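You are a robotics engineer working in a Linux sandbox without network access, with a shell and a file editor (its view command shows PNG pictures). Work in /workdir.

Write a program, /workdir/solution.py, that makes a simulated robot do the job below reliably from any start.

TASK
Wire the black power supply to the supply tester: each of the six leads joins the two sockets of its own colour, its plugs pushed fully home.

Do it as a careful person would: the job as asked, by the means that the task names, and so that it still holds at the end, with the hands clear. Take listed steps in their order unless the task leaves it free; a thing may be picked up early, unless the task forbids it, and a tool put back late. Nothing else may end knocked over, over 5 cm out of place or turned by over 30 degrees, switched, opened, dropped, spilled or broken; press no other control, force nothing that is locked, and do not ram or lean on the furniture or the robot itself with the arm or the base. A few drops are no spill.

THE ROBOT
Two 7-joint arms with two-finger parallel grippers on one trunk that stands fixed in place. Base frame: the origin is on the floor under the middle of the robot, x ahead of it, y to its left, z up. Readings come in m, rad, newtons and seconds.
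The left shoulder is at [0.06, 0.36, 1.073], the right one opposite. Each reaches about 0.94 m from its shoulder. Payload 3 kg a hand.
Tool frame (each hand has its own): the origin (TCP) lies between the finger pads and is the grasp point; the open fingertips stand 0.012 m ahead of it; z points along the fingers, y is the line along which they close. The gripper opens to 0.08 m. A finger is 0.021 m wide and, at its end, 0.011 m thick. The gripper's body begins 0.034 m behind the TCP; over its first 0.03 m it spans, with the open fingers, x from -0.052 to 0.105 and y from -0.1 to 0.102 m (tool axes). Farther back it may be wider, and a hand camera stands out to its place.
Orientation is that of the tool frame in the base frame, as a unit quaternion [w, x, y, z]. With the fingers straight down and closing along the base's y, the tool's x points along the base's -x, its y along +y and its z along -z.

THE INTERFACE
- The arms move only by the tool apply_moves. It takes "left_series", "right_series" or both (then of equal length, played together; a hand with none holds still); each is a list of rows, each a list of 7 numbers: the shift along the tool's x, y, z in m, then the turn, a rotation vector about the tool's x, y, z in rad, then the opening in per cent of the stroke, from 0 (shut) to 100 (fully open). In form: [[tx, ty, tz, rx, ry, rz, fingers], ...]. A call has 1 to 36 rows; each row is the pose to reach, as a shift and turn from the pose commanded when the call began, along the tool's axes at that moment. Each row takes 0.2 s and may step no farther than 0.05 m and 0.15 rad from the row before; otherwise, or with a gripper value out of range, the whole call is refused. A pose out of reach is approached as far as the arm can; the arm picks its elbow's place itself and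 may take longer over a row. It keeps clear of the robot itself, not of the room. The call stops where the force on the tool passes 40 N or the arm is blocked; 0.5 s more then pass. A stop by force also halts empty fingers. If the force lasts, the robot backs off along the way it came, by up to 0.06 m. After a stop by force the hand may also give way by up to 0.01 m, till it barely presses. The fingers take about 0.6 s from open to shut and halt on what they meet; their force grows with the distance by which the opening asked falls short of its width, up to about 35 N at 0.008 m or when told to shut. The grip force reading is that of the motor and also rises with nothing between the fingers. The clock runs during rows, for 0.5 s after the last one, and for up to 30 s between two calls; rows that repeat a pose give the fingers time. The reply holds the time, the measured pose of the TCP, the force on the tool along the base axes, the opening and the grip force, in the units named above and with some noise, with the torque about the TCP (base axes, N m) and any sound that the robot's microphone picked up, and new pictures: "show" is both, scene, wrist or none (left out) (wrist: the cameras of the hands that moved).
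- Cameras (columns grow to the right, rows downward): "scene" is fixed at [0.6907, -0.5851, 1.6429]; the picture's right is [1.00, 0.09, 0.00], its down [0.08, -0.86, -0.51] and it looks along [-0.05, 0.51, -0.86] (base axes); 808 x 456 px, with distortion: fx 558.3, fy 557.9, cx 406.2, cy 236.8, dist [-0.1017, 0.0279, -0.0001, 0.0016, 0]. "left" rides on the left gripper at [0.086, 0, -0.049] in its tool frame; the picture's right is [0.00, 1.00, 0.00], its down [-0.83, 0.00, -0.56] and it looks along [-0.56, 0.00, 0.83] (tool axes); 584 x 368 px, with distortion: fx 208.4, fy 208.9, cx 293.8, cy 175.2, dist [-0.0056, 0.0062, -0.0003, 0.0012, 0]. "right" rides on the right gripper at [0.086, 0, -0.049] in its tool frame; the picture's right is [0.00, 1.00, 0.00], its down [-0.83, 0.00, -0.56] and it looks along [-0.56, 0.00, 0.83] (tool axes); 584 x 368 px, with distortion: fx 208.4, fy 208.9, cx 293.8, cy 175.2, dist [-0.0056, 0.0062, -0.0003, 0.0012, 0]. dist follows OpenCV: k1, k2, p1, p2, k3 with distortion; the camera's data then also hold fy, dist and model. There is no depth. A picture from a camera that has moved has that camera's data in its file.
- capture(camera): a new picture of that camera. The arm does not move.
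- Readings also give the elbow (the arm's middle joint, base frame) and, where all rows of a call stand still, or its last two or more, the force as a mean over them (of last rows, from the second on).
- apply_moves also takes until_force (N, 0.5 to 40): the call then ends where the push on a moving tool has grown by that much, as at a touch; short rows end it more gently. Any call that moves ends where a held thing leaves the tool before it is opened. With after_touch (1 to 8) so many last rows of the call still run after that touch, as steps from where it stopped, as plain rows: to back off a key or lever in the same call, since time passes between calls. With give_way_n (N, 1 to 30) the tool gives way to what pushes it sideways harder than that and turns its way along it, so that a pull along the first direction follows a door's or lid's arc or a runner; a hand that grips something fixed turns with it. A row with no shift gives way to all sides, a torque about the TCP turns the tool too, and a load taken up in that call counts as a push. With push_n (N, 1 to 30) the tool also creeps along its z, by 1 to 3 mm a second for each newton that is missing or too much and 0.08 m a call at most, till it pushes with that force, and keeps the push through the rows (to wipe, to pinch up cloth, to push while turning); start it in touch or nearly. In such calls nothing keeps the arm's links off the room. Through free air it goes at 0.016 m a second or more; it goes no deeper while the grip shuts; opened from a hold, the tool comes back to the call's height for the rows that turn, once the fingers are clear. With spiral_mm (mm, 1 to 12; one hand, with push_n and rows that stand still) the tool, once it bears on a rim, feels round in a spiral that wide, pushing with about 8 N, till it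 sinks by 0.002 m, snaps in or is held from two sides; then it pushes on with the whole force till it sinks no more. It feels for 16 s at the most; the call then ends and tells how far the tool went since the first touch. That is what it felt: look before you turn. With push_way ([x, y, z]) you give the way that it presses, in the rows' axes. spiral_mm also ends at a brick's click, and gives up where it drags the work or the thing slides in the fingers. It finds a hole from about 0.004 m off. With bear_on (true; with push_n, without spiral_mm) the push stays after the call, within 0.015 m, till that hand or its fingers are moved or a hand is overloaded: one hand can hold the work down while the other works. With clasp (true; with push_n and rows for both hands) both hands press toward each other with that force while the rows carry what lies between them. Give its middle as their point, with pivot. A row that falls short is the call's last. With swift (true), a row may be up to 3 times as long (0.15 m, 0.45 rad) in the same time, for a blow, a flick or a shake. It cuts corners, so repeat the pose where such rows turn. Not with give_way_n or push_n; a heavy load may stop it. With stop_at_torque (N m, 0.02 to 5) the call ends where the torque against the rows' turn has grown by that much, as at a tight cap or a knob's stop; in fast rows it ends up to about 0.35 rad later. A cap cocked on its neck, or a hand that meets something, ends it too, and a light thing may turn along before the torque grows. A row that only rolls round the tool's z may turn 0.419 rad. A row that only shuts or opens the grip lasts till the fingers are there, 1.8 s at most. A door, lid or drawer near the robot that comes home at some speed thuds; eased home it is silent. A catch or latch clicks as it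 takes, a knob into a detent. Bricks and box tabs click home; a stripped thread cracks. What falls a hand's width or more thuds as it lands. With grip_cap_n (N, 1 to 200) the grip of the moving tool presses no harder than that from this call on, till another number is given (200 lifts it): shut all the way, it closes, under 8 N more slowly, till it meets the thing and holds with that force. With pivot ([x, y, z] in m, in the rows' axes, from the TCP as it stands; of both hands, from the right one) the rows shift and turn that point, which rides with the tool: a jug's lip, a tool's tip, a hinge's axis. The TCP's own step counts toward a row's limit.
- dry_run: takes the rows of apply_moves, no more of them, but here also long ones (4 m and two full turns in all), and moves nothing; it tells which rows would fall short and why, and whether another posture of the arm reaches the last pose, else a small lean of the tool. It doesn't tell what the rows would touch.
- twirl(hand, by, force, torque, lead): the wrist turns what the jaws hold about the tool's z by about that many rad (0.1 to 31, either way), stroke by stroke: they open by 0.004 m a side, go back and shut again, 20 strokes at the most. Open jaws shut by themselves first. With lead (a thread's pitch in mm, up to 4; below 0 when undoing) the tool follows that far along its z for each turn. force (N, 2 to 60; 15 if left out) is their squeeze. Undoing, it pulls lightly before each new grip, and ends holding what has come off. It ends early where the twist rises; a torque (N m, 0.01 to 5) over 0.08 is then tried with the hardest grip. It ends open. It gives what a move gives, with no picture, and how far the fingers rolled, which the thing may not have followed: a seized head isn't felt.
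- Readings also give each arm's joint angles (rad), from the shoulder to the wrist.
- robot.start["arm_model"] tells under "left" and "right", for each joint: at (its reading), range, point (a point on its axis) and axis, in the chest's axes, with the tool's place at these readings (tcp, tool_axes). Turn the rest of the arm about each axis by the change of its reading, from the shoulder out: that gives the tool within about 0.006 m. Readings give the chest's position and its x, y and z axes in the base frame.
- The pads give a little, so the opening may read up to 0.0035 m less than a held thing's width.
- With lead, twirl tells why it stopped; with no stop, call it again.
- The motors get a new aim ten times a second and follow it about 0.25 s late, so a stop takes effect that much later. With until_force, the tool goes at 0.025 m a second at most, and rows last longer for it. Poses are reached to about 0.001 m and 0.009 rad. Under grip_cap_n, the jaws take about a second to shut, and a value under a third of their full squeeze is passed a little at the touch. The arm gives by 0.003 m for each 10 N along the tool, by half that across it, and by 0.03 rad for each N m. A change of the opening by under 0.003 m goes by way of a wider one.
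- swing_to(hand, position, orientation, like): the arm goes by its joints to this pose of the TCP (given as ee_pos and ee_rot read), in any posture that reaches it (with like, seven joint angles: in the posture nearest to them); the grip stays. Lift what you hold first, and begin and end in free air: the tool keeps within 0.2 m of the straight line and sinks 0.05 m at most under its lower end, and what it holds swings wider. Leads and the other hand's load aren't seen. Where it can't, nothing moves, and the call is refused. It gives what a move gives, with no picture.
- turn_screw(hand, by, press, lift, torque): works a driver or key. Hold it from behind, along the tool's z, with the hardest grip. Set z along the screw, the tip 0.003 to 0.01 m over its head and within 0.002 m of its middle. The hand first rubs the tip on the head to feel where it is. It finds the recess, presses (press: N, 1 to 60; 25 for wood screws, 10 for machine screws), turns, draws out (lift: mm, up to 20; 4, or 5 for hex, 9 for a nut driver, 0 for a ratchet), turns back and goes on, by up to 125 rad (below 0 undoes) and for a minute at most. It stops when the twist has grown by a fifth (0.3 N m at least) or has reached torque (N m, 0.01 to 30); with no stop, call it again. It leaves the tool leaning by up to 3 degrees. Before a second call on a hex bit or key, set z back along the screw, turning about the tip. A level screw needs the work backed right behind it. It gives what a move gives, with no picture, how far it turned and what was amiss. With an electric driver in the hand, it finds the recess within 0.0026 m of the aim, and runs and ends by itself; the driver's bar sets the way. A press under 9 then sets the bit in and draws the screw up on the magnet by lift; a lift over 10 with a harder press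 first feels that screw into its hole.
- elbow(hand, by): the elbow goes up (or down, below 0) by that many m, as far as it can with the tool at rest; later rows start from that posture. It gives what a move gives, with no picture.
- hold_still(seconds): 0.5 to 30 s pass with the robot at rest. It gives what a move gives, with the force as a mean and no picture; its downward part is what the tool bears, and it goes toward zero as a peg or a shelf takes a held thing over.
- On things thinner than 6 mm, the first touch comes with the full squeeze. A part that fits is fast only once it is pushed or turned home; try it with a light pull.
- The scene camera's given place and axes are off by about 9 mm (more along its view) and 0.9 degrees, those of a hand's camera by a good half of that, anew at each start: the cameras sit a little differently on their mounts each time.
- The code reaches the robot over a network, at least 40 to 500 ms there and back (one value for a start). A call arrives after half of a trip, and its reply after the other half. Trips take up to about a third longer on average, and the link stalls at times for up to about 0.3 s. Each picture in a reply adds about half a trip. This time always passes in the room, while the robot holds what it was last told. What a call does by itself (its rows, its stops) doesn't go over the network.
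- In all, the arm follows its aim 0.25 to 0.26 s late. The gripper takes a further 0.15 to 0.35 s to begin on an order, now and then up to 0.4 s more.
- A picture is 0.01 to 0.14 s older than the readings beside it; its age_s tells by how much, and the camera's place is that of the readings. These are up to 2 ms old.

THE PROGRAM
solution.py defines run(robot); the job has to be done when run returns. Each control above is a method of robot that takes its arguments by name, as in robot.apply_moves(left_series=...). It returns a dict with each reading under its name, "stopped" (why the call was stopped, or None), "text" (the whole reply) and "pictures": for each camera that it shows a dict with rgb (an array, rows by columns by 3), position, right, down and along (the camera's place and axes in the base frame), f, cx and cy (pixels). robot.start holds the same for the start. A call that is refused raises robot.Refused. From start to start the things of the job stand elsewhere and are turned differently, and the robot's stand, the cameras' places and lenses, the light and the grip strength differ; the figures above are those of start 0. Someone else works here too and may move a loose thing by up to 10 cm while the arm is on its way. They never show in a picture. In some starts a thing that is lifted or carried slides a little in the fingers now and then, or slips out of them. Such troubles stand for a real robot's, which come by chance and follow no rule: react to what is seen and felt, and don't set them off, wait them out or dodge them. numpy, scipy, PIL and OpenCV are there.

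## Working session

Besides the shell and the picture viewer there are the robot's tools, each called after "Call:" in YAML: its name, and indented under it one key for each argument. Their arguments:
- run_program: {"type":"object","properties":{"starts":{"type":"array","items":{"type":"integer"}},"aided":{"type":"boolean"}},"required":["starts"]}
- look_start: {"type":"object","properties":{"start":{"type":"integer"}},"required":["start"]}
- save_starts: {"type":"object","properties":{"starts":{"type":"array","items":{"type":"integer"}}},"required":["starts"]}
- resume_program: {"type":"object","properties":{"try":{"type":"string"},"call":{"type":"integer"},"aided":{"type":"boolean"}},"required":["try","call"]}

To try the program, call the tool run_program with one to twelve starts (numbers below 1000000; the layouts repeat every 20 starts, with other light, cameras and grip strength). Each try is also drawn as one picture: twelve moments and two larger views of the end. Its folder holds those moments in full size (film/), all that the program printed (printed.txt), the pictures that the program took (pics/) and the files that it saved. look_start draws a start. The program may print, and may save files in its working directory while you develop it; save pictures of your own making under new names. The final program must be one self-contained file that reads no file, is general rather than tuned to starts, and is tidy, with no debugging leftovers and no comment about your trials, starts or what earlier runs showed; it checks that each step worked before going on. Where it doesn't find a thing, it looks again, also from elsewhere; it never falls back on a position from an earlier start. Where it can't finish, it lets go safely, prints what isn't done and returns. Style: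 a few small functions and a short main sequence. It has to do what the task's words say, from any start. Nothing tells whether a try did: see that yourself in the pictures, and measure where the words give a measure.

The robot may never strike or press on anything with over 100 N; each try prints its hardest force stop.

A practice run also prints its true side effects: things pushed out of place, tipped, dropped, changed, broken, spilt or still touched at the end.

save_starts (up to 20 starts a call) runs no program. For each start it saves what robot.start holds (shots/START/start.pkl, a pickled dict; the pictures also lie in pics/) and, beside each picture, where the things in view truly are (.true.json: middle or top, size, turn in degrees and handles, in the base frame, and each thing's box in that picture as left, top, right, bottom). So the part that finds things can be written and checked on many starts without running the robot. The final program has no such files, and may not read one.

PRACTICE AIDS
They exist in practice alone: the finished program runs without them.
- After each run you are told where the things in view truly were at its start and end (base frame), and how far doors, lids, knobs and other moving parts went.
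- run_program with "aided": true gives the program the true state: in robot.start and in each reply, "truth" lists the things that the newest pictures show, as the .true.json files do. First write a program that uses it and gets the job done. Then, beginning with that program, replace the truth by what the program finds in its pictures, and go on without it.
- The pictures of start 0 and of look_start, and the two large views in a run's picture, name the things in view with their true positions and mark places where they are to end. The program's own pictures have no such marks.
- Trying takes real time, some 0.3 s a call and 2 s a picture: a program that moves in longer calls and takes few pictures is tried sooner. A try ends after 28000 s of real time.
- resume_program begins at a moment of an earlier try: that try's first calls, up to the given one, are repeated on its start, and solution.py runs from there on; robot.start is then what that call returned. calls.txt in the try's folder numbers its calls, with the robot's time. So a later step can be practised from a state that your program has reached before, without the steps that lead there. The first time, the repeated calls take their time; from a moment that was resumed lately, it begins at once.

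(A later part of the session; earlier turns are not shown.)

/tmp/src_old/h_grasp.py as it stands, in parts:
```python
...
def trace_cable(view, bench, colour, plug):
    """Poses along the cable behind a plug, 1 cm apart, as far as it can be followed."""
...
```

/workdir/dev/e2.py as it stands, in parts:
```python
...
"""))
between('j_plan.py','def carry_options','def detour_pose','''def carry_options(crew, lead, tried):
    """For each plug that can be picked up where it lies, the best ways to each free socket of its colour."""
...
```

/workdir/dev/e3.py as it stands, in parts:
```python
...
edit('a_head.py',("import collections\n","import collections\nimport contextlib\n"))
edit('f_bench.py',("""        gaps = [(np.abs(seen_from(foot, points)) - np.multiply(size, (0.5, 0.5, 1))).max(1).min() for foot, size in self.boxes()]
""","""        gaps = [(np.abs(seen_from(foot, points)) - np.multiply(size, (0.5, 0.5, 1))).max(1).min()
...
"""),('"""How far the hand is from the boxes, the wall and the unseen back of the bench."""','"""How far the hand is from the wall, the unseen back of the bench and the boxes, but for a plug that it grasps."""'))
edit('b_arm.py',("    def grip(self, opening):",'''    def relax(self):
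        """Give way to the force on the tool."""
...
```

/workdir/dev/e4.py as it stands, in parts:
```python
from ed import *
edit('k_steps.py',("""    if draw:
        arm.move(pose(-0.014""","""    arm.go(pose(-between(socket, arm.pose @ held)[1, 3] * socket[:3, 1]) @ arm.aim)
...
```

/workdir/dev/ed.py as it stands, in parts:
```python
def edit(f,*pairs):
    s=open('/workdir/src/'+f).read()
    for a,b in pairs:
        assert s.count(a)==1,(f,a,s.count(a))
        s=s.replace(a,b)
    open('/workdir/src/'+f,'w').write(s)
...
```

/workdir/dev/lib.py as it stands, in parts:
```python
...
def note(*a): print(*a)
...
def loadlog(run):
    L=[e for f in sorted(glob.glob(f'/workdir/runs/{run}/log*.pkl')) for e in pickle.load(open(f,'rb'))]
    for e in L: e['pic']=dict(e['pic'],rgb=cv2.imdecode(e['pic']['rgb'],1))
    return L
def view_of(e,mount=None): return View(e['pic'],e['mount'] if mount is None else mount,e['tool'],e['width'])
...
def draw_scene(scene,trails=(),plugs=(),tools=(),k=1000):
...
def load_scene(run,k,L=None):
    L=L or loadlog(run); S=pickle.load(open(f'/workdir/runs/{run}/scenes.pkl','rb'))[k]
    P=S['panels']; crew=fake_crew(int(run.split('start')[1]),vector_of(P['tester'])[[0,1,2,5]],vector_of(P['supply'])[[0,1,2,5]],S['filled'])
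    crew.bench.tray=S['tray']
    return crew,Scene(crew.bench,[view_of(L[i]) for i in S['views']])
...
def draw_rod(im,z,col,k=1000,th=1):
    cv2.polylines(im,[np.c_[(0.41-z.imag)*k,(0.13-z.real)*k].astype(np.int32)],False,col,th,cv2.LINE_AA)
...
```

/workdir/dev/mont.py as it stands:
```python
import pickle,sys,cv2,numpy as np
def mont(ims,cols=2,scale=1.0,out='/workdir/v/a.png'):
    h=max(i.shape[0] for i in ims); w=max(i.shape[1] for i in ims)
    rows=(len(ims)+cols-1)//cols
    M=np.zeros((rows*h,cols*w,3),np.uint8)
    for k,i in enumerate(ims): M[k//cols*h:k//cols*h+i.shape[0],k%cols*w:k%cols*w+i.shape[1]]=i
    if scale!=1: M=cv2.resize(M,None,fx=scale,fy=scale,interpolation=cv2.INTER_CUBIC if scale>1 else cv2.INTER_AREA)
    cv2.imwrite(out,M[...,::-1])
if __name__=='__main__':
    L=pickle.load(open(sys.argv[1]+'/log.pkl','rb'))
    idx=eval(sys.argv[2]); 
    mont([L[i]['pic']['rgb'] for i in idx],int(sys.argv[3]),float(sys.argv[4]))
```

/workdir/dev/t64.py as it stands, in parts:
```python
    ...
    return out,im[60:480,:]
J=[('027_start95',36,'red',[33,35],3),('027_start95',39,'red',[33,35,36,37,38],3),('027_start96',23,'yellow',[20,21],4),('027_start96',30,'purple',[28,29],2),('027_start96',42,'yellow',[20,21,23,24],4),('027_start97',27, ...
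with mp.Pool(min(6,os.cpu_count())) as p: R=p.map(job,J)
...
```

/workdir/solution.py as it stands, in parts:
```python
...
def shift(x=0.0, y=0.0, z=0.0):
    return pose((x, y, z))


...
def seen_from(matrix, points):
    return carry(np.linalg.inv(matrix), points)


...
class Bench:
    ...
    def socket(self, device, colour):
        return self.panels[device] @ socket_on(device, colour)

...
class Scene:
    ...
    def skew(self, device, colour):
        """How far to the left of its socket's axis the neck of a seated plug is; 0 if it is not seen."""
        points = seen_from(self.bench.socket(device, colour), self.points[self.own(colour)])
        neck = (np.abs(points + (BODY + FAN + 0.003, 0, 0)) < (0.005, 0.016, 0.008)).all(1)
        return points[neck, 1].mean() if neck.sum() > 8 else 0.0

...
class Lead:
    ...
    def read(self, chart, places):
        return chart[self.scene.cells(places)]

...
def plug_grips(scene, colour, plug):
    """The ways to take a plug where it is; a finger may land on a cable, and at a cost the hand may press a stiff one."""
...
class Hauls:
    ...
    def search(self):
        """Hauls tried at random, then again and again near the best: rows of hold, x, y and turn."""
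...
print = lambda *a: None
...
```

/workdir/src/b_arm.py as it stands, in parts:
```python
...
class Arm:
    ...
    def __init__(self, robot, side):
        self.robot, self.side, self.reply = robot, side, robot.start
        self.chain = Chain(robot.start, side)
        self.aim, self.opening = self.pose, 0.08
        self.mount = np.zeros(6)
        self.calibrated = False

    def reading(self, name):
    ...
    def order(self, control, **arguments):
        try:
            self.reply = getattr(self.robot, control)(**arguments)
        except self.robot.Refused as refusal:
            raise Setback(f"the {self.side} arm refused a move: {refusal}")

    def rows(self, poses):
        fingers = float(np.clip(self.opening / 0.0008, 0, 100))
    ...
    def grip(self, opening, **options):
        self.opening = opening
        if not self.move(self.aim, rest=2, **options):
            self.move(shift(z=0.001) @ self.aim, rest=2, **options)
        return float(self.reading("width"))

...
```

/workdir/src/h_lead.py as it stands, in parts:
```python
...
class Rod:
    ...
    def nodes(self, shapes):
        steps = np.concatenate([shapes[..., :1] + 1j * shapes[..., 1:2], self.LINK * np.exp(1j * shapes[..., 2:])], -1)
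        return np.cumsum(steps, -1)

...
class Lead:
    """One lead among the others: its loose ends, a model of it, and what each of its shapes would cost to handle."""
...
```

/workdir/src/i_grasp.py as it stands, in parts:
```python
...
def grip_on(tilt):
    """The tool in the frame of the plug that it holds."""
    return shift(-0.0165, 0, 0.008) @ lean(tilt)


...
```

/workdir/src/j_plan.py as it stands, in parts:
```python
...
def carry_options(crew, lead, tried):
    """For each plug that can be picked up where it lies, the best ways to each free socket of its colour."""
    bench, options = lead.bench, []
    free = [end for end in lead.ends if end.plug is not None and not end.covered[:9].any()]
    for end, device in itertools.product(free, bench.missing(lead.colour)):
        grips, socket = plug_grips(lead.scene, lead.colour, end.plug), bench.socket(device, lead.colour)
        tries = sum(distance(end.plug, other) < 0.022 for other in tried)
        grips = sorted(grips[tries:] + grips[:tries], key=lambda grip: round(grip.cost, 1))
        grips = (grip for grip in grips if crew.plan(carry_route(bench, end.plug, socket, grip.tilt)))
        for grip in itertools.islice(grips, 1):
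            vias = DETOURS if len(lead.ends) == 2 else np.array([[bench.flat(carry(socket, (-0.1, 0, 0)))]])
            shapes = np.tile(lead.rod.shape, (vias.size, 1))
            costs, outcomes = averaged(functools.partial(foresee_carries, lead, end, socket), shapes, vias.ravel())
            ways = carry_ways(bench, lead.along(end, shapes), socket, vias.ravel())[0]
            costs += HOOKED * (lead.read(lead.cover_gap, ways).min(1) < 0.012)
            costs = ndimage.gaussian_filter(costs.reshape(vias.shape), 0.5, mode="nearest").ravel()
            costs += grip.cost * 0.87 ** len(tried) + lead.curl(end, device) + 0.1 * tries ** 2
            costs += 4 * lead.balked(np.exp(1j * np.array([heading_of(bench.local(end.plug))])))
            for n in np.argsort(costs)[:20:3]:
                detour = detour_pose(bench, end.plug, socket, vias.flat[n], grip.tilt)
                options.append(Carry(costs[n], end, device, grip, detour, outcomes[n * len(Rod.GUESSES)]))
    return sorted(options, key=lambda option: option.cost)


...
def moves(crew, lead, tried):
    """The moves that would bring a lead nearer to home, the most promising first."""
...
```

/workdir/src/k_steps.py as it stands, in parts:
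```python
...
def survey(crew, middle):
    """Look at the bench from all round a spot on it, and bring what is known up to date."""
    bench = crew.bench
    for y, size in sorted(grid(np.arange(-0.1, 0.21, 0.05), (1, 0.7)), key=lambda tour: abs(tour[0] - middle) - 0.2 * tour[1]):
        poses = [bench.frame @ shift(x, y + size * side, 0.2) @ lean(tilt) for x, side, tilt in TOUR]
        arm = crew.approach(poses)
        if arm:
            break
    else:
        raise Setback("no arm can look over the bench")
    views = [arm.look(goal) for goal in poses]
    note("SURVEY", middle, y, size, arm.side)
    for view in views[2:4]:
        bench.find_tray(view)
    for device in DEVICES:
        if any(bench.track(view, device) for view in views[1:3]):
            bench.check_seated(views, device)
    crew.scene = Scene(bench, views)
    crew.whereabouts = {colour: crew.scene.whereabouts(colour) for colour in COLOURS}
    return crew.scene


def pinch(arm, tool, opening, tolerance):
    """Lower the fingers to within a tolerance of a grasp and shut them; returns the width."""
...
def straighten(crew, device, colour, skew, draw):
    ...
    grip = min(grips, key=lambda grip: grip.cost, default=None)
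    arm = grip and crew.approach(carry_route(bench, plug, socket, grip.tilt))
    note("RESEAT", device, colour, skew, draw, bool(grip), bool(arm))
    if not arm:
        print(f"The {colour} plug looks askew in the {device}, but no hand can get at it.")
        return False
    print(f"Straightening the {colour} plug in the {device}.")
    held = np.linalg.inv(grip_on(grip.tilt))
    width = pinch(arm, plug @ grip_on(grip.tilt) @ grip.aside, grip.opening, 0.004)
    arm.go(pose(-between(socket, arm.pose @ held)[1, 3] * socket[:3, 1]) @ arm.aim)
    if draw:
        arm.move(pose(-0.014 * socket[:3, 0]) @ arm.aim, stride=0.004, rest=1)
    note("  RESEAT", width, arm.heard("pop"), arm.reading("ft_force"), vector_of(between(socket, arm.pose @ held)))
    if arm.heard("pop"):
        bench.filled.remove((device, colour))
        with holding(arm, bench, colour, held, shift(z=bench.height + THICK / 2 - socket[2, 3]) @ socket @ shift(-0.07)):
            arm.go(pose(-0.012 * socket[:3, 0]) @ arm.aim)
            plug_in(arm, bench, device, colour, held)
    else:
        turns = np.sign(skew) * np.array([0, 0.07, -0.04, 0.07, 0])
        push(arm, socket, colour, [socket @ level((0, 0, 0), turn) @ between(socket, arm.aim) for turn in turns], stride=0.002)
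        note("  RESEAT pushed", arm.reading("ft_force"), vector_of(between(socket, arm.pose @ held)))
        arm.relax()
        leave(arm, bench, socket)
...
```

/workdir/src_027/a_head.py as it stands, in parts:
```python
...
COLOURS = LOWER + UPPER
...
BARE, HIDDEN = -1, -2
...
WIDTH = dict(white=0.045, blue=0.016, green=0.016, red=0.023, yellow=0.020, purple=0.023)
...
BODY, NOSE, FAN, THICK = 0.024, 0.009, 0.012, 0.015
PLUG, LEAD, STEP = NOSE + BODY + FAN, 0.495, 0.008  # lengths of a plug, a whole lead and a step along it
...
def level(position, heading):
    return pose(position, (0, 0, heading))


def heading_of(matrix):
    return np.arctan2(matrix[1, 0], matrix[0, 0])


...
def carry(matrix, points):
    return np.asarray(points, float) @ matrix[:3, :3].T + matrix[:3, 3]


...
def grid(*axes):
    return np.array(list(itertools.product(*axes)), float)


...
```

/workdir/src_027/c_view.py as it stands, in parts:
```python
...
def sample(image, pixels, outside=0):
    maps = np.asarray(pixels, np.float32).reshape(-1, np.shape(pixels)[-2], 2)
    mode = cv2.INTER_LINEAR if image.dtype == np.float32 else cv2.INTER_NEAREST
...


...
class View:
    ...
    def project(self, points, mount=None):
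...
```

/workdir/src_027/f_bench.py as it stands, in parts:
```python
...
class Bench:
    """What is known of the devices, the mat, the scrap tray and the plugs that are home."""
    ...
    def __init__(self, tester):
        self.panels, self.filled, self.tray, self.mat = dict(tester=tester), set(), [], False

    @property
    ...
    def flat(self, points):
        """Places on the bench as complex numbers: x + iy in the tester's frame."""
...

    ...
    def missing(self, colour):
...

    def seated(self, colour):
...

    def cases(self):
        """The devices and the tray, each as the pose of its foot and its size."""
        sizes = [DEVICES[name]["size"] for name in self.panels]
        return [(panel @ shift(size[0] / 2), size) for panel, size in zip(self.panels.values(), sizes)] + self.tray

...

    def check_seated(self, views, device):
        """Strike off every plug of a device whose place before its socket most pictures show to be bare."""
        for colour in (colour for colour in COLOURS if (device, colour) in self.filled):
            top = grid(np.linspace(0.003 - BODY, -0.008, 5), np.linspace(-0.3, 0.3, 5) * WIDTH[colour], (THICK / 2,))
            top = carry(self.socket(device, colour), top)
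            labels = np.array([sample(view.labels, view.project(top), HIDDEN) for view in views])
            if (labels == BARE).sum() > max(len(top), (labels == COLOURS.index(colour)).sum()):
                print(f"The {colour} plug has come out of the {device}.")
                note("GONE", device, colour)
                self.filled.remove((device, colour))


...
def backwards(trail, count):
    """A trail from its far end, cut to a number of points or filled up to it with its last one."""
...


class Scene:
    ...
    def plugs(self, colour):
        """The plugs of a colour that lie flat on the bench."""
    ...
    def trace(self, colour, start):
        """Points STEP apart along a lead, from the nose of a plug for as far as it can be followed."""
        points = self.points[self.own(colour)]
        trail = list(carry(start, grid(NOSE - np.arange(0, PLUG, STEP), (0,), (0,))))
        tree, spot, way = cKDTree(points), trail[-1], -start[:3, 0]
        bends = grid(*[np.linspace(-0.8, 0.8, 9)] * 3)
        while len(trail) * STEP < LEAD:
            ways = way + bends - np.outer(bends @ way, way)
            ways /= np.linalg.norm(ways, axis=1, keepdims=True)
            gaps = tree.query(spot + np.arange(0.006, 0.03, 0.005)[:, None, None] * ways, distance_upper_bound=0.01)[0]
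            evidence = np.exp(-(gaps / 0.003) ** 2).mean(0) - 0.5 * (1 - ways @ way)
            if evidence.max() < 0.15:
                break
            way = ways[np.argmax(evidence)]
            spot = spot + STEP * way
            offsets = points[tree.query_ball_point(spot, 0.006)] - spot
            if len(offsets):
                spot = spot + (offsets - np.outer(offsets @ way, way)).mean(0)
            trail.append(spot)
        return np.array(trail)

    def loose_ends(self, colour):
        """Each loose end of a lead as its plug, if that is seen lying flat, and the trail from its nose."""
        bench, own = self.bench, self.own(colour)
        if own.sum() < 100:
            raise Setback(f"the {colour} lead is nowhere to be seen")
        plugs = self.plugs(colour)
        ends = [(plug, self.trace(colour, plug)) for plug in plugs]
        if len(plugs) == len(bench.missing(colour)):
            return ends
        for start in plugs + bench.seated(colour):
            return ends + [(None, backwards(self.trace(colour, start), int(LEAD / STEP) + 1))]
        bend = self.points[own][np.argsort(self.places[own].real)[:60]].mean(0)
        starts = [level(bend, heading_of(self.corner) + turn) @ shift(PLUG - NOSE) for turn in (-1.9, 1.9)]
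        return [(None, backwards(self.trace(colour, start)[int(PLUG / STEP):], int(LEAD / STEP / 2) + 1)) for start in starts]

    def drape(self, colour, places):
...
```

```bash
cd /workdir/dev; cat > strip.py <<'EOF'
import glob,re,ast,builtins,symtable
text=''.join(open(f).read() for f in sorted(glob.glob('/workdir/src/[a-z]_*.py')))
text=''.join(l for l in text.splitlines(True) if not re.match(r'\s*(plan_)?note\(',l)).rstrip('\n')+'\n'
assert not re.search(r'note\(|truth|_tb\b',text)
tree=ast.parse(text)
top=symtable.symtable(text,'s','exec'); known={s.get_name() for s in top.get_symbols() if s.is_assigned() or s.is_imported() or s.is_namespace()}|set(dir(builtins))
used=set()
def walk(t):
    for s in t.get_symbols():
        if s.is_referenced() and (s.is_global() or t is top):
            used.add(s.get_name())
            if s.get_name() not in known: print('UNDEFINED',s.get_name(),t.get_name())
    if t.get_type()=='function':
        def inner(t): return {s.get_name() for c in t.get_children() for s in c.get_symbols() if s.is_free()}
        for s in t.get_symbols():
            if s.is_local() and not s.is_referenced() and s.get_name() not in inner(t) and s.get_name() not in('_','self','.0'): print('UNUSED local',s.get_name(),t.get_name())
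    for c in t.get_children(): walk(c)
walk(top)
print('unused globals',known-set(dir(builtins))-used)
attrs={n.attr for n in ast.walk(tree) if isinstance(n,ast.Attribute) and isinstance(n.ctx,ast.Load)}
print('unused methods',[f.name for c in tree.body if isinstance(c,ast.ClassDef) for f in c.body if isinstance(f,ast.FunctionDef) and f.name not in attrs and f.name!='__init__'])
print('unused attrs',{n.attr for n in ast.walk(tree) if isinstance(n,ast.Attribute) and isinstance(n.ctx,ast.Store)}-attrs)
open('/workdir/solution.py','w').write(text); print(len(text.splitlines()),'lines; longest',max(map(len,text.splitlines())))
EOF
python strip.py; cat > t66.py <<'EOF'
from lib import *
crew,sc=load_scene('027_start91',-2); skew=sc.skew('supply','yellow'); socket=sc.bench.socket('supply','yellow')
plug = socket @ shift(-0.002, np.clip(skew / 2, -0.005, 0.005))
plug_grips(sc,'yellow',plug,0.0035)
p=seen_from(plug,sc.points); m=(np.abs(p[:,0]+.015)<.03)&(p[:,1]>.012)&(p[:,1]<.035)&(np.abs(p[:,2])<.02)
print(np.c_[p[m]*1000,sc.colours[m]].round().astype(int)[::3][:30].tolist())
EOF
python t66.py; cat ../src/c_view.py ../src/d_panel.py | grep -n '#\|"""' | cut -c1-170
```

```text
UNUSED local fingers rows
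UNUSED local step lambda
UNUSED local mask search_panel
UNUSED local s lambda
UNUSED local filled fit_mount
UNUSED local own fit_mount
UNUSED local reach fit_mount
UNUSED local step placed
UNUSED local moved residuals
UNUSED local plug silhouette
UNUSED local eye __init__
UNUSED local corners box_mask
UNUSED local colour missing
UNUSED local colour seated
UNUSED local z clearance
UNUSED local broad find_tray
UNUSED local unknown likeliest
UNUSED local z layer
UNUSED local bend loose_ends
UNUSED local cells covers
UNUSED local heights covers
UNUSED local spots covers
UNUSED local instead covers
UNUSED local gaps leeway
UNUSED local met leeway
UNUSED local roof chart
UNUSED local spots cramped
UNUSED local fingers __init__
UNUSED local rows options
UNUSED local lift options
UNUSED local tool hoists
UNUSED local hoisted clearings
UNUSED local scene clearings
UNUSED local y survey
UNUSED local size survey
UNUSED local width straighten
UNUSED local scene inspect
unused globals {'run'}
unused methods []
unused attrs set()
1949 lines; longest 150
  grips 30 [0.006 0.05 ] -0.010200867942438662 -0.010200867942438662 False 0.003406733260263417
  grips 35 [0.006 0.05 ] -0.010200867942438662 -0.010200867942438662 False 0.0030159862987530484
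  grips 40 [0.006 0.05 ] -0.010200867942438662 -0.010200867942438662 False 0.0027430820310123116
[]
1:# ---------------------------------------------------------------- pictures
11:    """Fill the convex hull of each set of pixel positions."""
24:    """Convex pieces of the two fingers, in the tool frame."""
34:    """A picture with its camera, and a label for each pixel: a lead's colour, BARE or HIDDEN."""
59:        """Where the rays through the pixels meet a level plane."""
67:        """An image's values on a grid of cells in the x-y plane of a pose: rows along x, columns along y."""
74:        """Pixels per metre at a point."""
86:        """Balance the colours on the grey-green mat, then label the pixels by hue."""
106:        """The pixels within the mat's outline, widened by about margin (m)."""
115:        """Where a colour ends along each outward direction (px from the point), and if it does."""
133:    """Model points on a colour's border, matched to the edges that a picture shows there."""
146:    """Parameters, expected within spread of zero, that minimise the residuals (px) robustly, the firm ones plainly."""
154:    """Unit directions in the picture across edges through the points, away from middle."""
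161:# ---------------------------------------------------------------- sockets
168:    """Points round a socket's coloured frame in the panel's frame, with the edges' directions."""
177:    """The best guess at a panel from blobs of its colours, and how well its frames match (0 to 1)."""
205:    """The frames' borders in a picture; of a filled socket only the part above its plug."""
224:    """A panel's pose refined on one picture, and the number of border points that agree."""
236:    """The two black fingertips and where the pictures show them; nothing unless both stand out alike."""
246:    """Adjust a hand camera's mount and both panels to all views; returns the panels and the error (px)."""
```

```bash
cd /workdir/runs; awk '/PICK purple/{f=1} f' 027_start85/notes.txt | grep -vE "track|plug |solid|grips|travel|SURVEY" | head -42 | cut -c1-210
```

```text
[618 1778 v142] PICK purple supply 0.0565 [-0.224  0.087  1.409] 30 0.0 via [-0.22  0.  ]
[625 1791 v143] pinch 0.027 True [ 0.0001 -0.0007 -0.0005] 0.7561 [-1.3  1.2  0. ]
[626 1793 v143]   width 0.0227 0.023 -0.4293
[629 1812 v144] sight [-0.3 -0.9 -0.2] 0.0227
[629 1812 v144] hold 0.8627 [ 0.  -0.3  1.6] [ -0.1 -10.7   1. ] 
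[634 1824 v144] ready [-0.0127 -0.0001  0.0004  0.0069 -0.0028  0.002 ] [-0.4 -0.1  0. ]
[635 1828 v144]    apply_moves snap stopped in row 4 (right hand): it sank and bears again, or is held from two sides; the commanded pose is now t ['the right tool went since the first touch: [0.005, 0.0052, 0.
[635 1828 v144] pushed True [-0.0007 -0.0004  0.0002 -0.0019  0.0287 -0.0081] [-3.1109  0.4267 -0.3   ]
[652 1861 v149] SCENE 21 6840
[652 1861 v149] ENDS purple [(True, True, [-0.234, 0.117], '......##..........................#...............')]
[652 1861 v149] COVERED purple {'blue'} [] []
[652 1861 v149] SETBACK no good way shows to get at the purple lead 
[664 1912 v154] SCENE 22 6953
[664 1912 v154] ENDS purple [(True, False, [-0.015, 0.198], '...................................##..###..##.#..')]
[664 1912 v154] COVERED purple {'red', 'blue', 'yellow', 'white'} ['red'] ['red']
[665 1944 v154] HAUL purple 10 1.1466 [-0.092  0.185  0.345] to [-0.253  0.225  1.625] lift 0.0465
[672 1956 v155] pinch 0.02 True [-0.0019 -0.0007  0.0008] 0.7994 [0.  0.2 0.3]
[673 1958 v155]   width 0.0039
[674 1960 v155]    apply_moves None stopped in row 2 (left hand): the force on the tool changed by as much as was asked; the commanded pose now li []
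[674 1960 v155]   hauled False [1.5 1.8 0.8] 0.0039
[675 1962 v155]    apply_moves None stopped in row 1 (left hand): the force on the tool changed by as much as was asked; the commanded pose now li []
[676 1963 v155]    apply_moves None stopped in row 1 (left hand): the force on the tool changed by as much as was asked; the commanded pose now li []
[691 1988 v160] SCENE 23 6505
[691 1988 v160] ENDS purple [(True, False, [-0.078, 0.19], '.....###..######.....................#.#..........')]
[691 1988 v160] COVERED purple {'red', 'yellow', 'white'} ['red'] ['red']
[691 1988 v160] SETBACK no good way shows to get at the purple lead 
[703 2038 v165] GONE supply green
[703 2038 v165] SCENE 24 6722
[703 2038 v165] ENDS purple [(True, False, [-0.015, 0.203], '...................................###..###..###..')]
[703 2038 v165] COVERED purple {'red', 'blue', 'yellow', 'white'} ['red'] ['red']
[703 2038 v165] SETBACK no good way shows to get at the purple lead 
[719 2100 v170] SCENE 25 5309
[719 2100 v170] ENDS green [(True, False, [0.023, -0.072], '................................##.##.............')]
[719 2100 v170] COVERED green {'red', 'blue', 'yellow'} ['red'] ['red']
[720 2132 v170] HAUL green 9 0.2149 [-0.045 -0.069 -0.232] to [-0.165 -0.142 -0.909] lift 0.0276
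[727 2145 v171] pinch 0.02 True [ 0.0001  0.0019 -0.0005] 0.7841 [-0.9 -0.9  0.6]
[728 2146 v171]    apply_moves pop stopped in row 1 (right hand): the force on the tool passed its limit at 40 N (the readings are from after the []
[729 2148 v171]   width 0.0034
[730 2154 v171]   hauled True [ 0.2  0.7 -0.3] 0.0034
[748 2187 v176] GONE tester green
[748 2187 v176] SCENE 26 5075
[761 2211 v181] SCENE 27 4851
```

```bash
cd /workdir/dev; cat > t67.py <<'EOF'
from lib import *
L=loadlog('027_start85')
ims=[cv2.resize(L[i]['pic']['rgb'],None,fx=1.35,fy=1.35) for i in (146,147,151,152,162,163,167,168)]
cv2.imwrite('/workdir/v/a.png',np.vstack([np.hstack(ims[k:k+2]) for k in (0,2,4,6)])[...,::-1])
EOF
python t67.py; grep -n "GONE" ../runs/*/notes.txt | cut -c1-90
```

```text
../runs/011_start16/notes.txt:337:[428 844 v109] GONE supply green
../runs/011_start16/notes.txt:338:[428 844 v109] GONE tester green
../runs/011_start7/notes.txt:623:[787 1652 v188] GONE tester red
../runs/023_start66/notes.txt:211:[310 700 v79] GONE supply blue
../runs/023_start75/notes.txt:829:[1035 2486 v254] GONE supply purple
../runs/027_start85/notes.txt:615:[703 2038 v165] GONE supply green
../runs/027_start85/notes.txt:670:[748 2187 v176] GONE tester green
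```

View /workdir/v/a.png

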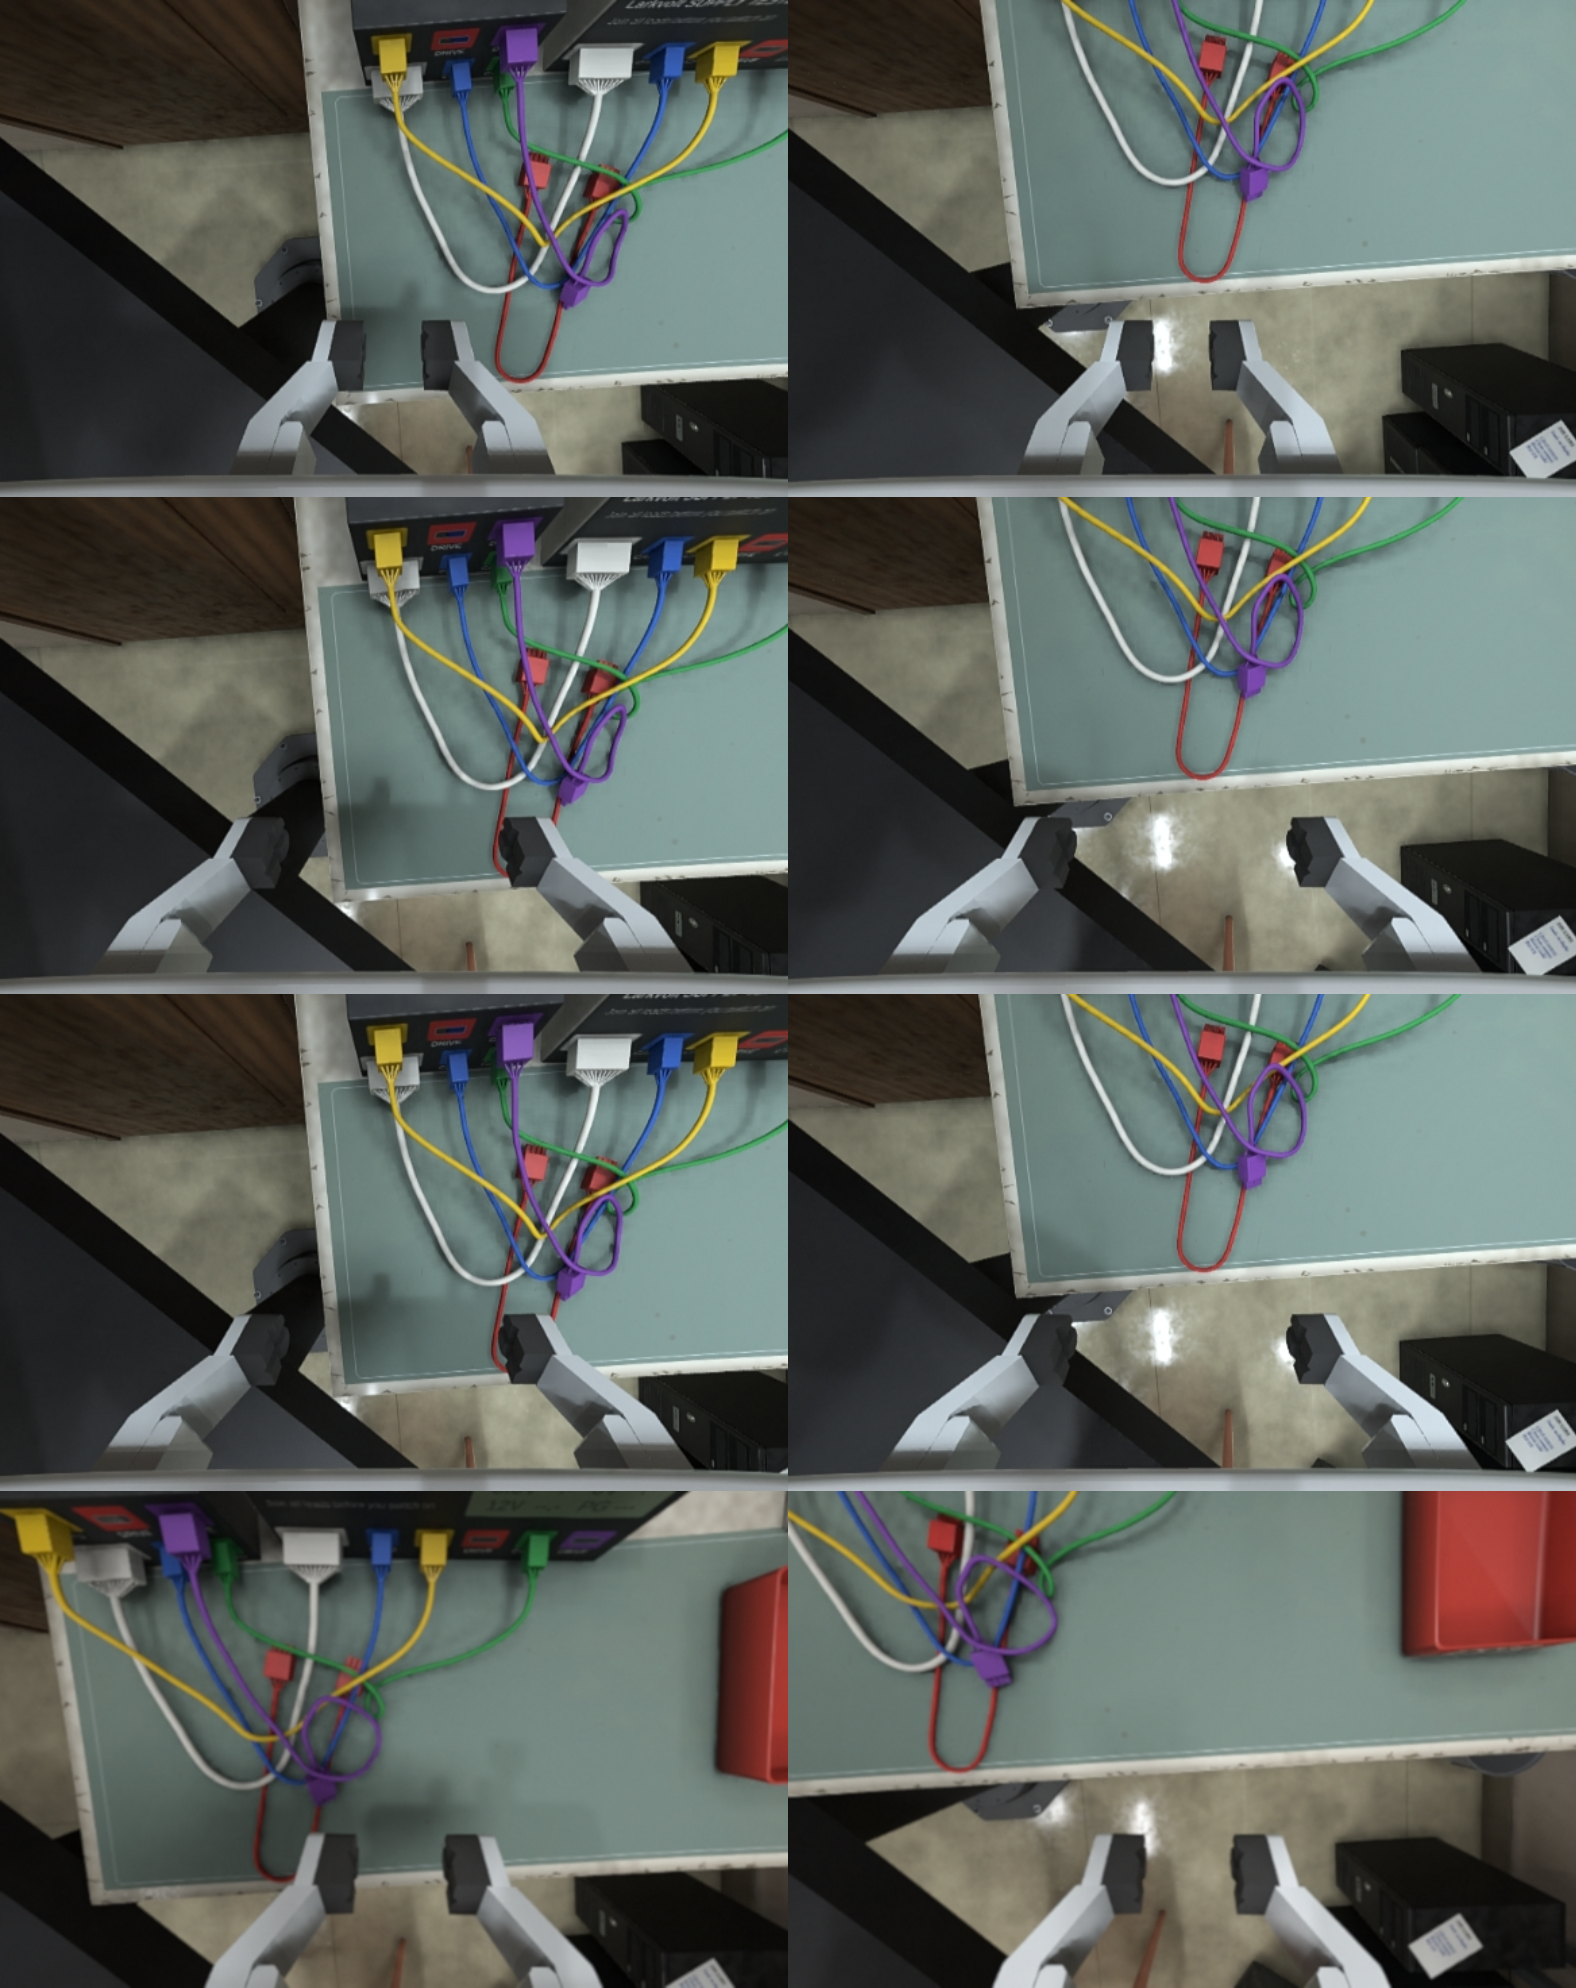

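```bash
cd /workdir/runs; grep -E " pop |GONE" 011_start16/notes.txt 011_start7/notes.txt 023_start66/notes.txt 023_start75/notes.txt | cut -c1-100; grep -l " pop " */notes.txt | tr '\n' ' '; cd ../dev; cat > t68.py <<'EOF'
from lib import *
import lib
lib.note=lambda *a: None
def stats(bench,views,device,colour):
    top = grid(np.linspace(0.003 - BODY, -0.008, 5), np.linspace(-0.3, 0.3, 5) * WIDTH[colour], (THICK / 2,))
    top = carry(bench.socket(device, colour), top)
    labels = np.array([sample(view.labels, view.project(top), HIDDEN) for view in views])
    return (labels==BARE).sum(),(labels==COLOURS.index(colour)).sum()
for run,ks in (('027_start85',range(16,30)),('023_start75',range(34,46)),('023_start66',range(6,12)),('027_start94',range(20,40)),('027_start97',range(20,40))):
    L=loadlog(run); S=pickle.load(open(f'/workdir/runs/{run}/scenes.pkl','rb')); out=[]; ever=set()
    for k in ks:
        if k>=len(S): break
        b=Bench(S[k]['panels']['tester']); b.panels=S[k]['panels']; views=[view_of(L[i]) for i in S[k]['views']]; ever|=S[k]['filled']
        for d,c in sorted(ever):
            bare,own=stats(b,views,d,c)
            if bare>12: out.append(f"{k}{d[0]}{c[0]}{'' if (d,c) in S[k]['filled'] else '*'}:{bare}/{own}")
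    print(run,' '.join(out))
EOF
python t68.py
```

```text
011_start16/notes.txt:[413 822 v104]    apply_moves pop, pop None []
011_start16/notes.txt:[428 844 v109] GONE supply green
011_start16/notes.txt:[428 844 v109] GONE tester green
011_start7/notes.txt:[776 1637 v183]    apply_moves pop None []
011_start7/notes.txt:[787 1652 v188] GONE tester red
023_start66/notes.txt:[305 694 v76]    apply_moves pop None []
023_start66/notes.txt:[310 700 v79] GONE supply blue
023_start75/notes.txt:[943 2284 v228]    apply_moves pop None []
023_start75/notes.txt:[1035 2486 v254] GONE supply purple
007_start0/notes.txt 007_start5/notes.txt 008_start5/notes.txt 011_start16/notes.txt 011_start7/notes.txt 016_start18/notes.txt 021_start22/notes.txt 023_start65/notes.txt 023_start66/notes.txt 023_start70/notes.txt 023_start75/notes.txt 027_start85/notes.txt 027_start86/notes.txt 027_start85 23sg:28/28 23sp:22/53 24sg*:28/26 24sp:22/53 26tg*:66/9 27tg*:61/4 28tg*:66/9 29tg*:55/5
023_start75 34sg:14/31 39sp:24/6 40sg:13/3 40sp*:31/19 41sp*:26/6 42sp*:31/5 43sp*:28/5
023_start66 10sb*:66/59 11sb*:116/8
027_start94 24sg:17/32 28sg:14/34
027_start97 22sg:14/36 23sg:13/36 24sg:13/35 29sb:13/29 29sg:13/36 30sg:13/36 31sg:13/36 32sg:13/35 34sg:13/36 36sb:16/29 36sg:14/36 37sg:13/36 38sb:13/30 38sg:13/37 39sb:15/29
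```

```bash
cd /workdir/dev; cat > /tmp/e1.py <<'EOF'
from ed import *
edit('b_arm.py',
("""        self.mount = np.zeros(6)
        self.calibrated = False
""","""        self.mount, self.calibrated = np.zeros(6), False
        self.pops = 0  # how often it has heard a plug come out
"""),
("""refused a move: {refusal}")
""","""refused a move: {refusal}")
        self.pops += str(self.reply.get("heard")).count("pop")
"""))
edit('f_bench.py',
("""        self.panels, self.filled, self.tray, self.mat = dict(tester=tester), set(), [], False
""","""        self.panels, self.tray, self.mat = dict(tester=tester), [], False
        self.filled, self.emptied = set(), 0
"""),
("""    def cases(self):""","""    def strike(self, device, colour):
        print(f"The {colour} plug has come out of the {device}.")
        self.filled.remove((device, colour))
        self.emptied += 1

    def cases(self):"""),
("""    def check_seated(self, views, device):
        \"\"\"Strike off every plug of a device whose place before its socket most pictures show to be bare.\"\"\"
""","""    def check_seated(self, views, device, pops):
        \"\"\"Strike off every plug of a device whose place the pictures show bare; unless a pop was heard, beyond doubt.\"\"\"
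"""),
("""max(len(top), (labels == COLOURS.index(colour)).sum()):
                print(f"The {colour} plug has come out of the {device}.")
                note("GONE", device, colour)
                self.filled.remove((device, colour))
""","""max(len(top), (labels == COLOURS.index(colour)).sum()) * (1 if pops > self.emptied else 3):
                note("GONE", device, colour)
                self.strike(device, colour)
"""),
("""for as far as it can be followed.\"\"\"""","""for as far as it can be followed without going back on itself.\"\"\""""),
("""        bends = grid(*[np.linspace(-0.8, 0.8, 9)] * 3)
""","""        bends, fresh = grid(*[np.linspace(-0.8, 0.8, 9)] * 3), np.ones(len(points) + 1)
"""),
("""            gaps = tree.query(spot + np.arange(0.006, 0.03, 0.005)[:, None, None] * ways, distance_upper_bound=0.01)[0]
            evidence = np.exp(-(gaps / 0.003) ** 2).mean(0) - 0.5 * (1 - ways @ way)
""","""            fresh[tree.query_ball_point(trail[-4], 0.006)] = 0.14
            gaps, nearest = tree.query(spot + np.arange(0.006, 0.03, 0.005)[:, None, None] * ways, distance_upper_bound=0.01)
            evidence = (fresh[nearest] * np.exp(-(gaps / 0.003) ** 2)).mean(0) - 0.5 * (1 - ways @ way)
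"""))
edit('k_steps.py',
("bench.check_seated(views, device)","bench.check_seated(views, device, sum(each.pops for each in crew.arms))"),
("        bench.filled.remove((device, colour))\n        with holding","        bench.strike(device, colour)\n        with holding"),
("    width = pinch(arm, plug @ grip_on(grip.tilt) @ grip.aside, grip.opening, 0.004)","    pinch(arm, plug @ grip_on(grip.tilt) @ grip.aside, grip.opening, 0.004)"),
('note("  RESEAT", width, ','note("  RESEAT", '))
edit('j_plan.py',("costs += 4 * lead.balked","costs += 3 * lead.balked"))
EOF
PYTHONPATH=. python /tmp/e1.py; cat > t69.py <<'EOF'
from lib import *
import lib, re, multiprocessing as mp
lib.note=lambda *a: None
old={}; exec(compile(''.join(open(f).read() for f in sorted(glob.glob('/workdir/src_027/[a-z]_*.py'))),'sol','exec'),old)
def job(a):
    run,ks=a; L=loadlog(run); out=[]; ims=[]; n=0
    for k in ks:
        crew,sc=load_scene(run,k,L)
        for col in COLOURS:
            if not sc.bench.missing(col) or sc.own(col).sum()<100: continue
            for st in sc.bench.seated(col)+sc.plugs(col):
                a,b=old['Scene'].trace(sc,col,st),sc.trace(col,st); n+=1
                if np.linalg.norm(a[-1]-b[-1])>0.012:
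                    out.append(f"{run[4:]}:{k}{col[0]} {len(a)}->{len(b)}")
                    im=draw_scene(sc); draw_rod(im,sc.bench.flat(a)+.004+.004j,(0,255,255)); draw_rod(im,sc.bench.flat(b)-.004-.004j,(255,0,255))
                    im=im[110:480,20:620].copy(); cv2.putText(im,out[-1],(5,360),0,.6,(255,255,255)); ims.append(im)
    return n,out,ims
J=[('027_start85',(0,5,21,22,23,24)),('027_start97',(0,7,23,27,41,47)),('027_start94',(0,4,8,20)),('023_start76',(0,20,24,30,36)),('027_start86',(0,8,18,26)),('027_start95',(0,24,29,32))]
with mp.Pool(2) as p: R=p.map(job,J,1)
print(sum(r[0] for r in R),[o for r in R for o in r[1]])
ims=[i for r in R for i in r[2]][:15]; ims+=[ims[0]*0]*(-len(ims)%3)
cv2.imwrite('/workdir/v/a.png',np.vstack([np.hstack(ims[k:k+3]) for k in range(0,len(ims),3)])[...,::-1])
EOF
time OMP_NUM_THREADS=1 OPENBLAS_NUM_THREADS=1 python t69.py
```

```text
148 []Traceback (most recent call last):
  File "/workdir/dev/t69.py", line 21, in <module>
    ims=[i for r in R for i in r[2]][:15]; ims+=[ims[0]*0]*(-len(ims)%3)
                                                 ~~~^^^
IndexError: list index out of range

real	3m11.441s
user	5m19.703s
sys	0m8.528s
```

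```bash
cd /workdir/dev; cat > t70.py <<'EOF'
from lib import *
import lib
lib.note=lambda *a: None
run='027_start85'; L=loadlog(run); ims=[]
for k in (22,23):
    crew,sc=load_scene(run,k,L); t=sc.trace('purple',sc.bench.seated('purple')[0]); lead=Lead(sc,'purple')
    print(k,len(t),sc.bench.flat(t[-1]),len(sc.plugs('purple')))
    im=draw_scene(sc,[t]); draw_rod(im,lead.rod.nodes(lead.rod.shape)+.003j,(255,0,255)); ims.append(cv2.resize(im[110:,100:500],None,fx=2,fy=2))
cv2.imwrite('/workdir/v/a.png',np.hstack(ims)[...,::-1])
EOF
python t70.py
```

```text
22 35 (-0.23226753654418214+0.11615239964317975j) 0
23 34 (-0.22751855976939692+0.11593747003370714j) 0
```

View /workdir/v/a.png

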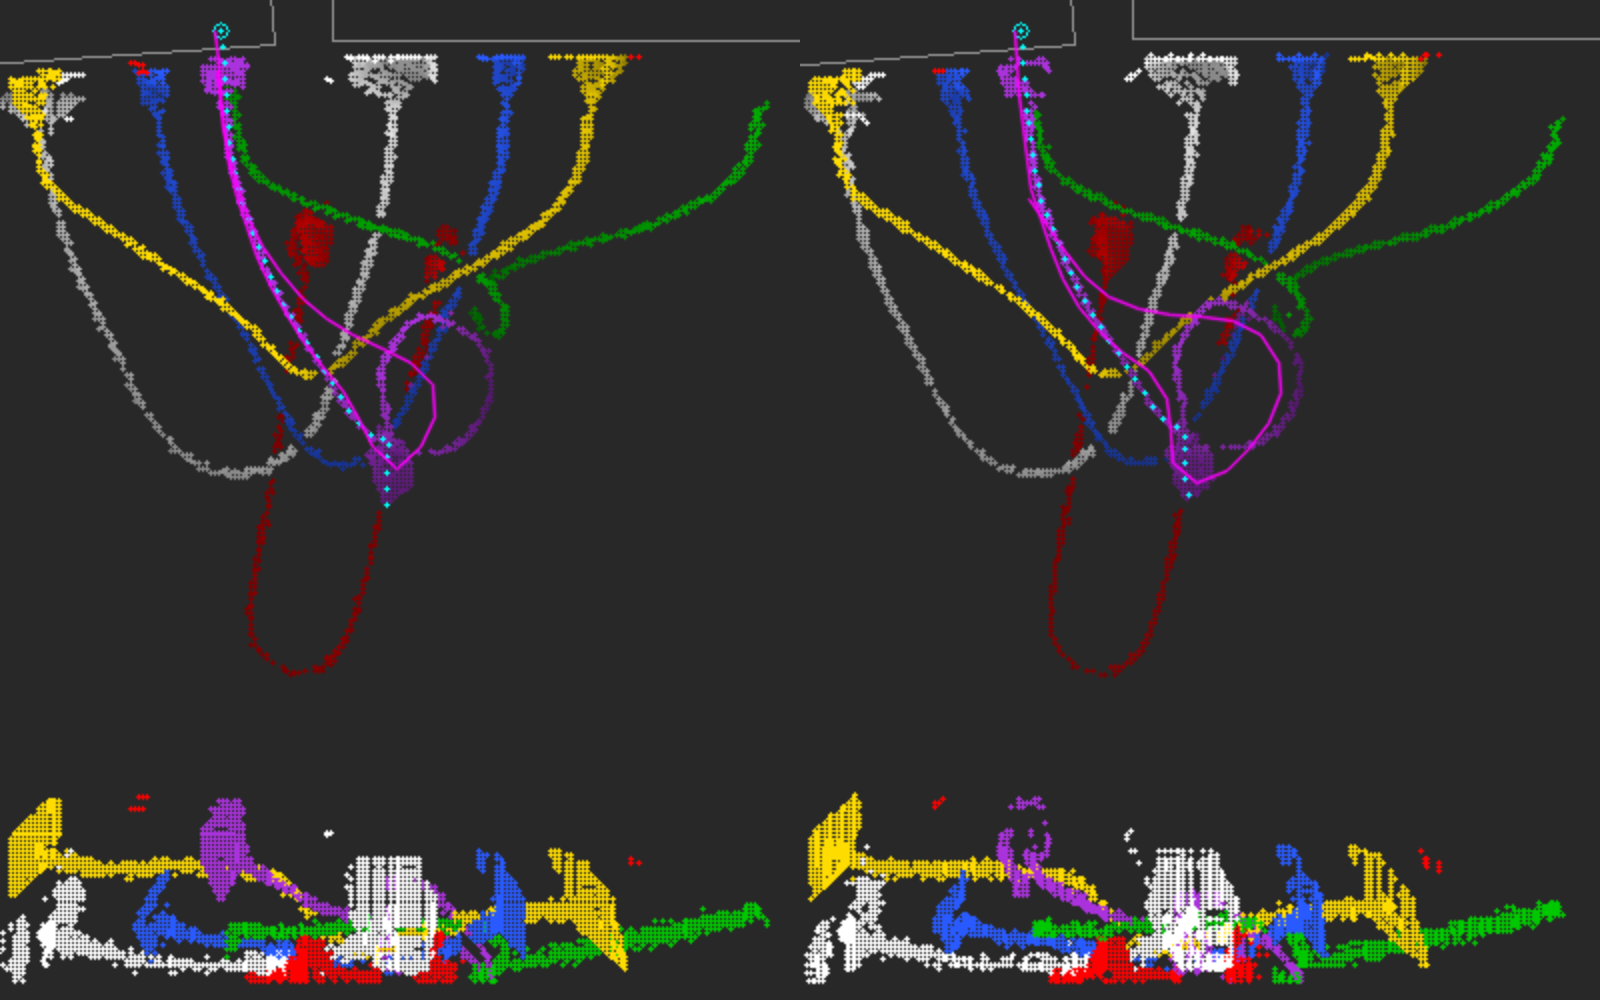

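```bash
cd /workdir/dev; cat > /tmp/e1.py <<'EOF'
from ed import *
edit('f_bench.py',
("""for as far as it can be followed without going back on itself.\"\"\"""","""for as far as it can be followed.\"\"\""""),
("""        bends, fresh = grid(*[np.linspace(-0.8, 0.8, 9)] * 3), np.ones(len(points) + 1)
""","""        bends = grid(*[np.linspace(-0.8, 0.8, 9)] * 3)
"""),
("""            fresh[tree.query_ball_point(trail[-4], 0.006)] = 0.14
            gaps, nearest = tree.query(spot + np.arange(0.006, 0.03, 0.005)[:, None, None] * ways, distance_upper_bound=0.01)
            evidence = (fresh[nearest] * np.exp(-(gaps / 0.003) ** 2)).mean(0) - 0.5 * (1 - ways @ way)
""","""            gaps = tree.query(spot + np.arange(0.006, 0.03, 0.005)[:, None, None] * ways, distance_upper_bound=0.01)[0]
            evidence = np.exp(-(gaps / 0.003) ** 2).mean(0) - 0.5 * (1 - ways @ way)
"""),
("""    def loose_ends(self, colour):""","""    def trace_cable(self, colour, spot, heading):
        \"\"\"The trail from a spot on a cable, away from a plug that would have this heading.\"\"\"
        return self.trace(colour, level(spot, heading) @ shift(PLUG - NOSE))[int(PLUG / STEP):]

    def resume(self, colour, trail):
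        \"\"\"A trail that broke off early, taken up again at the nearest stretch of its lead that it has not passed.\"\"\"
        points = self.points[self.own(colour)]
        points = points[cKDTree(trail).query(points)[0] > 0.02]
        if len(trail) * STEP > LEAD - 0.1 or len(points) < 100:
            return trail
        gaps = np.linalg.norm(points - trail[-1], axis=1)
        spot = points[np.argsort(gaps)[3]]
        back = spot - points[np.linalg.norm(points - spot, axis=1) < 0.02].mean(0)
        onward = self.trace_cable(colour, spot, np.arctan2(back[1], back[0]))
        return np.r_[trail, (trail[-1:] + spot) / 2, onward] if len(onward) > 8 and gaps.min() < 0.06 else trail

    def loose_ends(self, colour):"""),
("backwards(self.trace(colour, start), int(LEAD / STEP) + 1))]","backwards(self.resume(colour, self.trace(colour, start)), int(LEAD / STEP) + 1))]"),
("""        starts = [level(bend, heading_of(self.corner) + turn) @ shift(PLUG - NOSE) for turn in (-1.9, 1.9)]
        return [(None, backwards(self.trace(colour, start)[int(PLUG / STEP):], int(LEAD / STEP / 2) + 1)) for start in starts]
""","""        legs = [self.trace_cable(colour, bend, heading_of(self.corner) + turn) for turn in (-1.9, 1.9)]
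        return [(None, backwards(leg, int(LEAD / STEP / 2) + 1)) for leg in legs]
"""))
EOF
PYTHONPATH=. python /tmp/e1.py; cat > t70.py <<'EOF'
from lib import *
import lib
lib.note=lambda *a: None
run='027_start85'; L=loadlog(run); ims=[]
for k in (22,23):
    crew,sc=load_scene(run,k,L); t=sc.resume('purple',sc.trace('purple',sc.bench.seated('purple')[0])); lead=Lead(sc,'purple')
    print(k,len(t),sc.bench.flat(t[-1]),len(sc.plugs('purple')))
    im=draw_scene(sc,[t]); draw_rod(im,lead.rod.nodes(lead.rod.shape)+.003j,(255,0,255))
    for m in moves(crew,lead,[shift(5)]*3):
        print(type(m).__name__,m.end.colour,m.cost,m.k); draw_rod(im,lead.rod.nodes(m.shape),(255,128,0)); break
    ims.append(cv2.resize(im[110:480,100:600],None,fx=1.6,fy=1.6))
cv2.imwrite('/workdir/v/a.png',np.hstack(ims)[...,::-1])
EOF
python t70.py
```

```text
22 66 (-0.23049998792135157+0.11498888214363023j) 0
Haul purple 0.5715242995963818 19
23 67 (-0.23350538356703746+0.11491010979853811j) 0
Haul purple 0.34550917142534654 10
```

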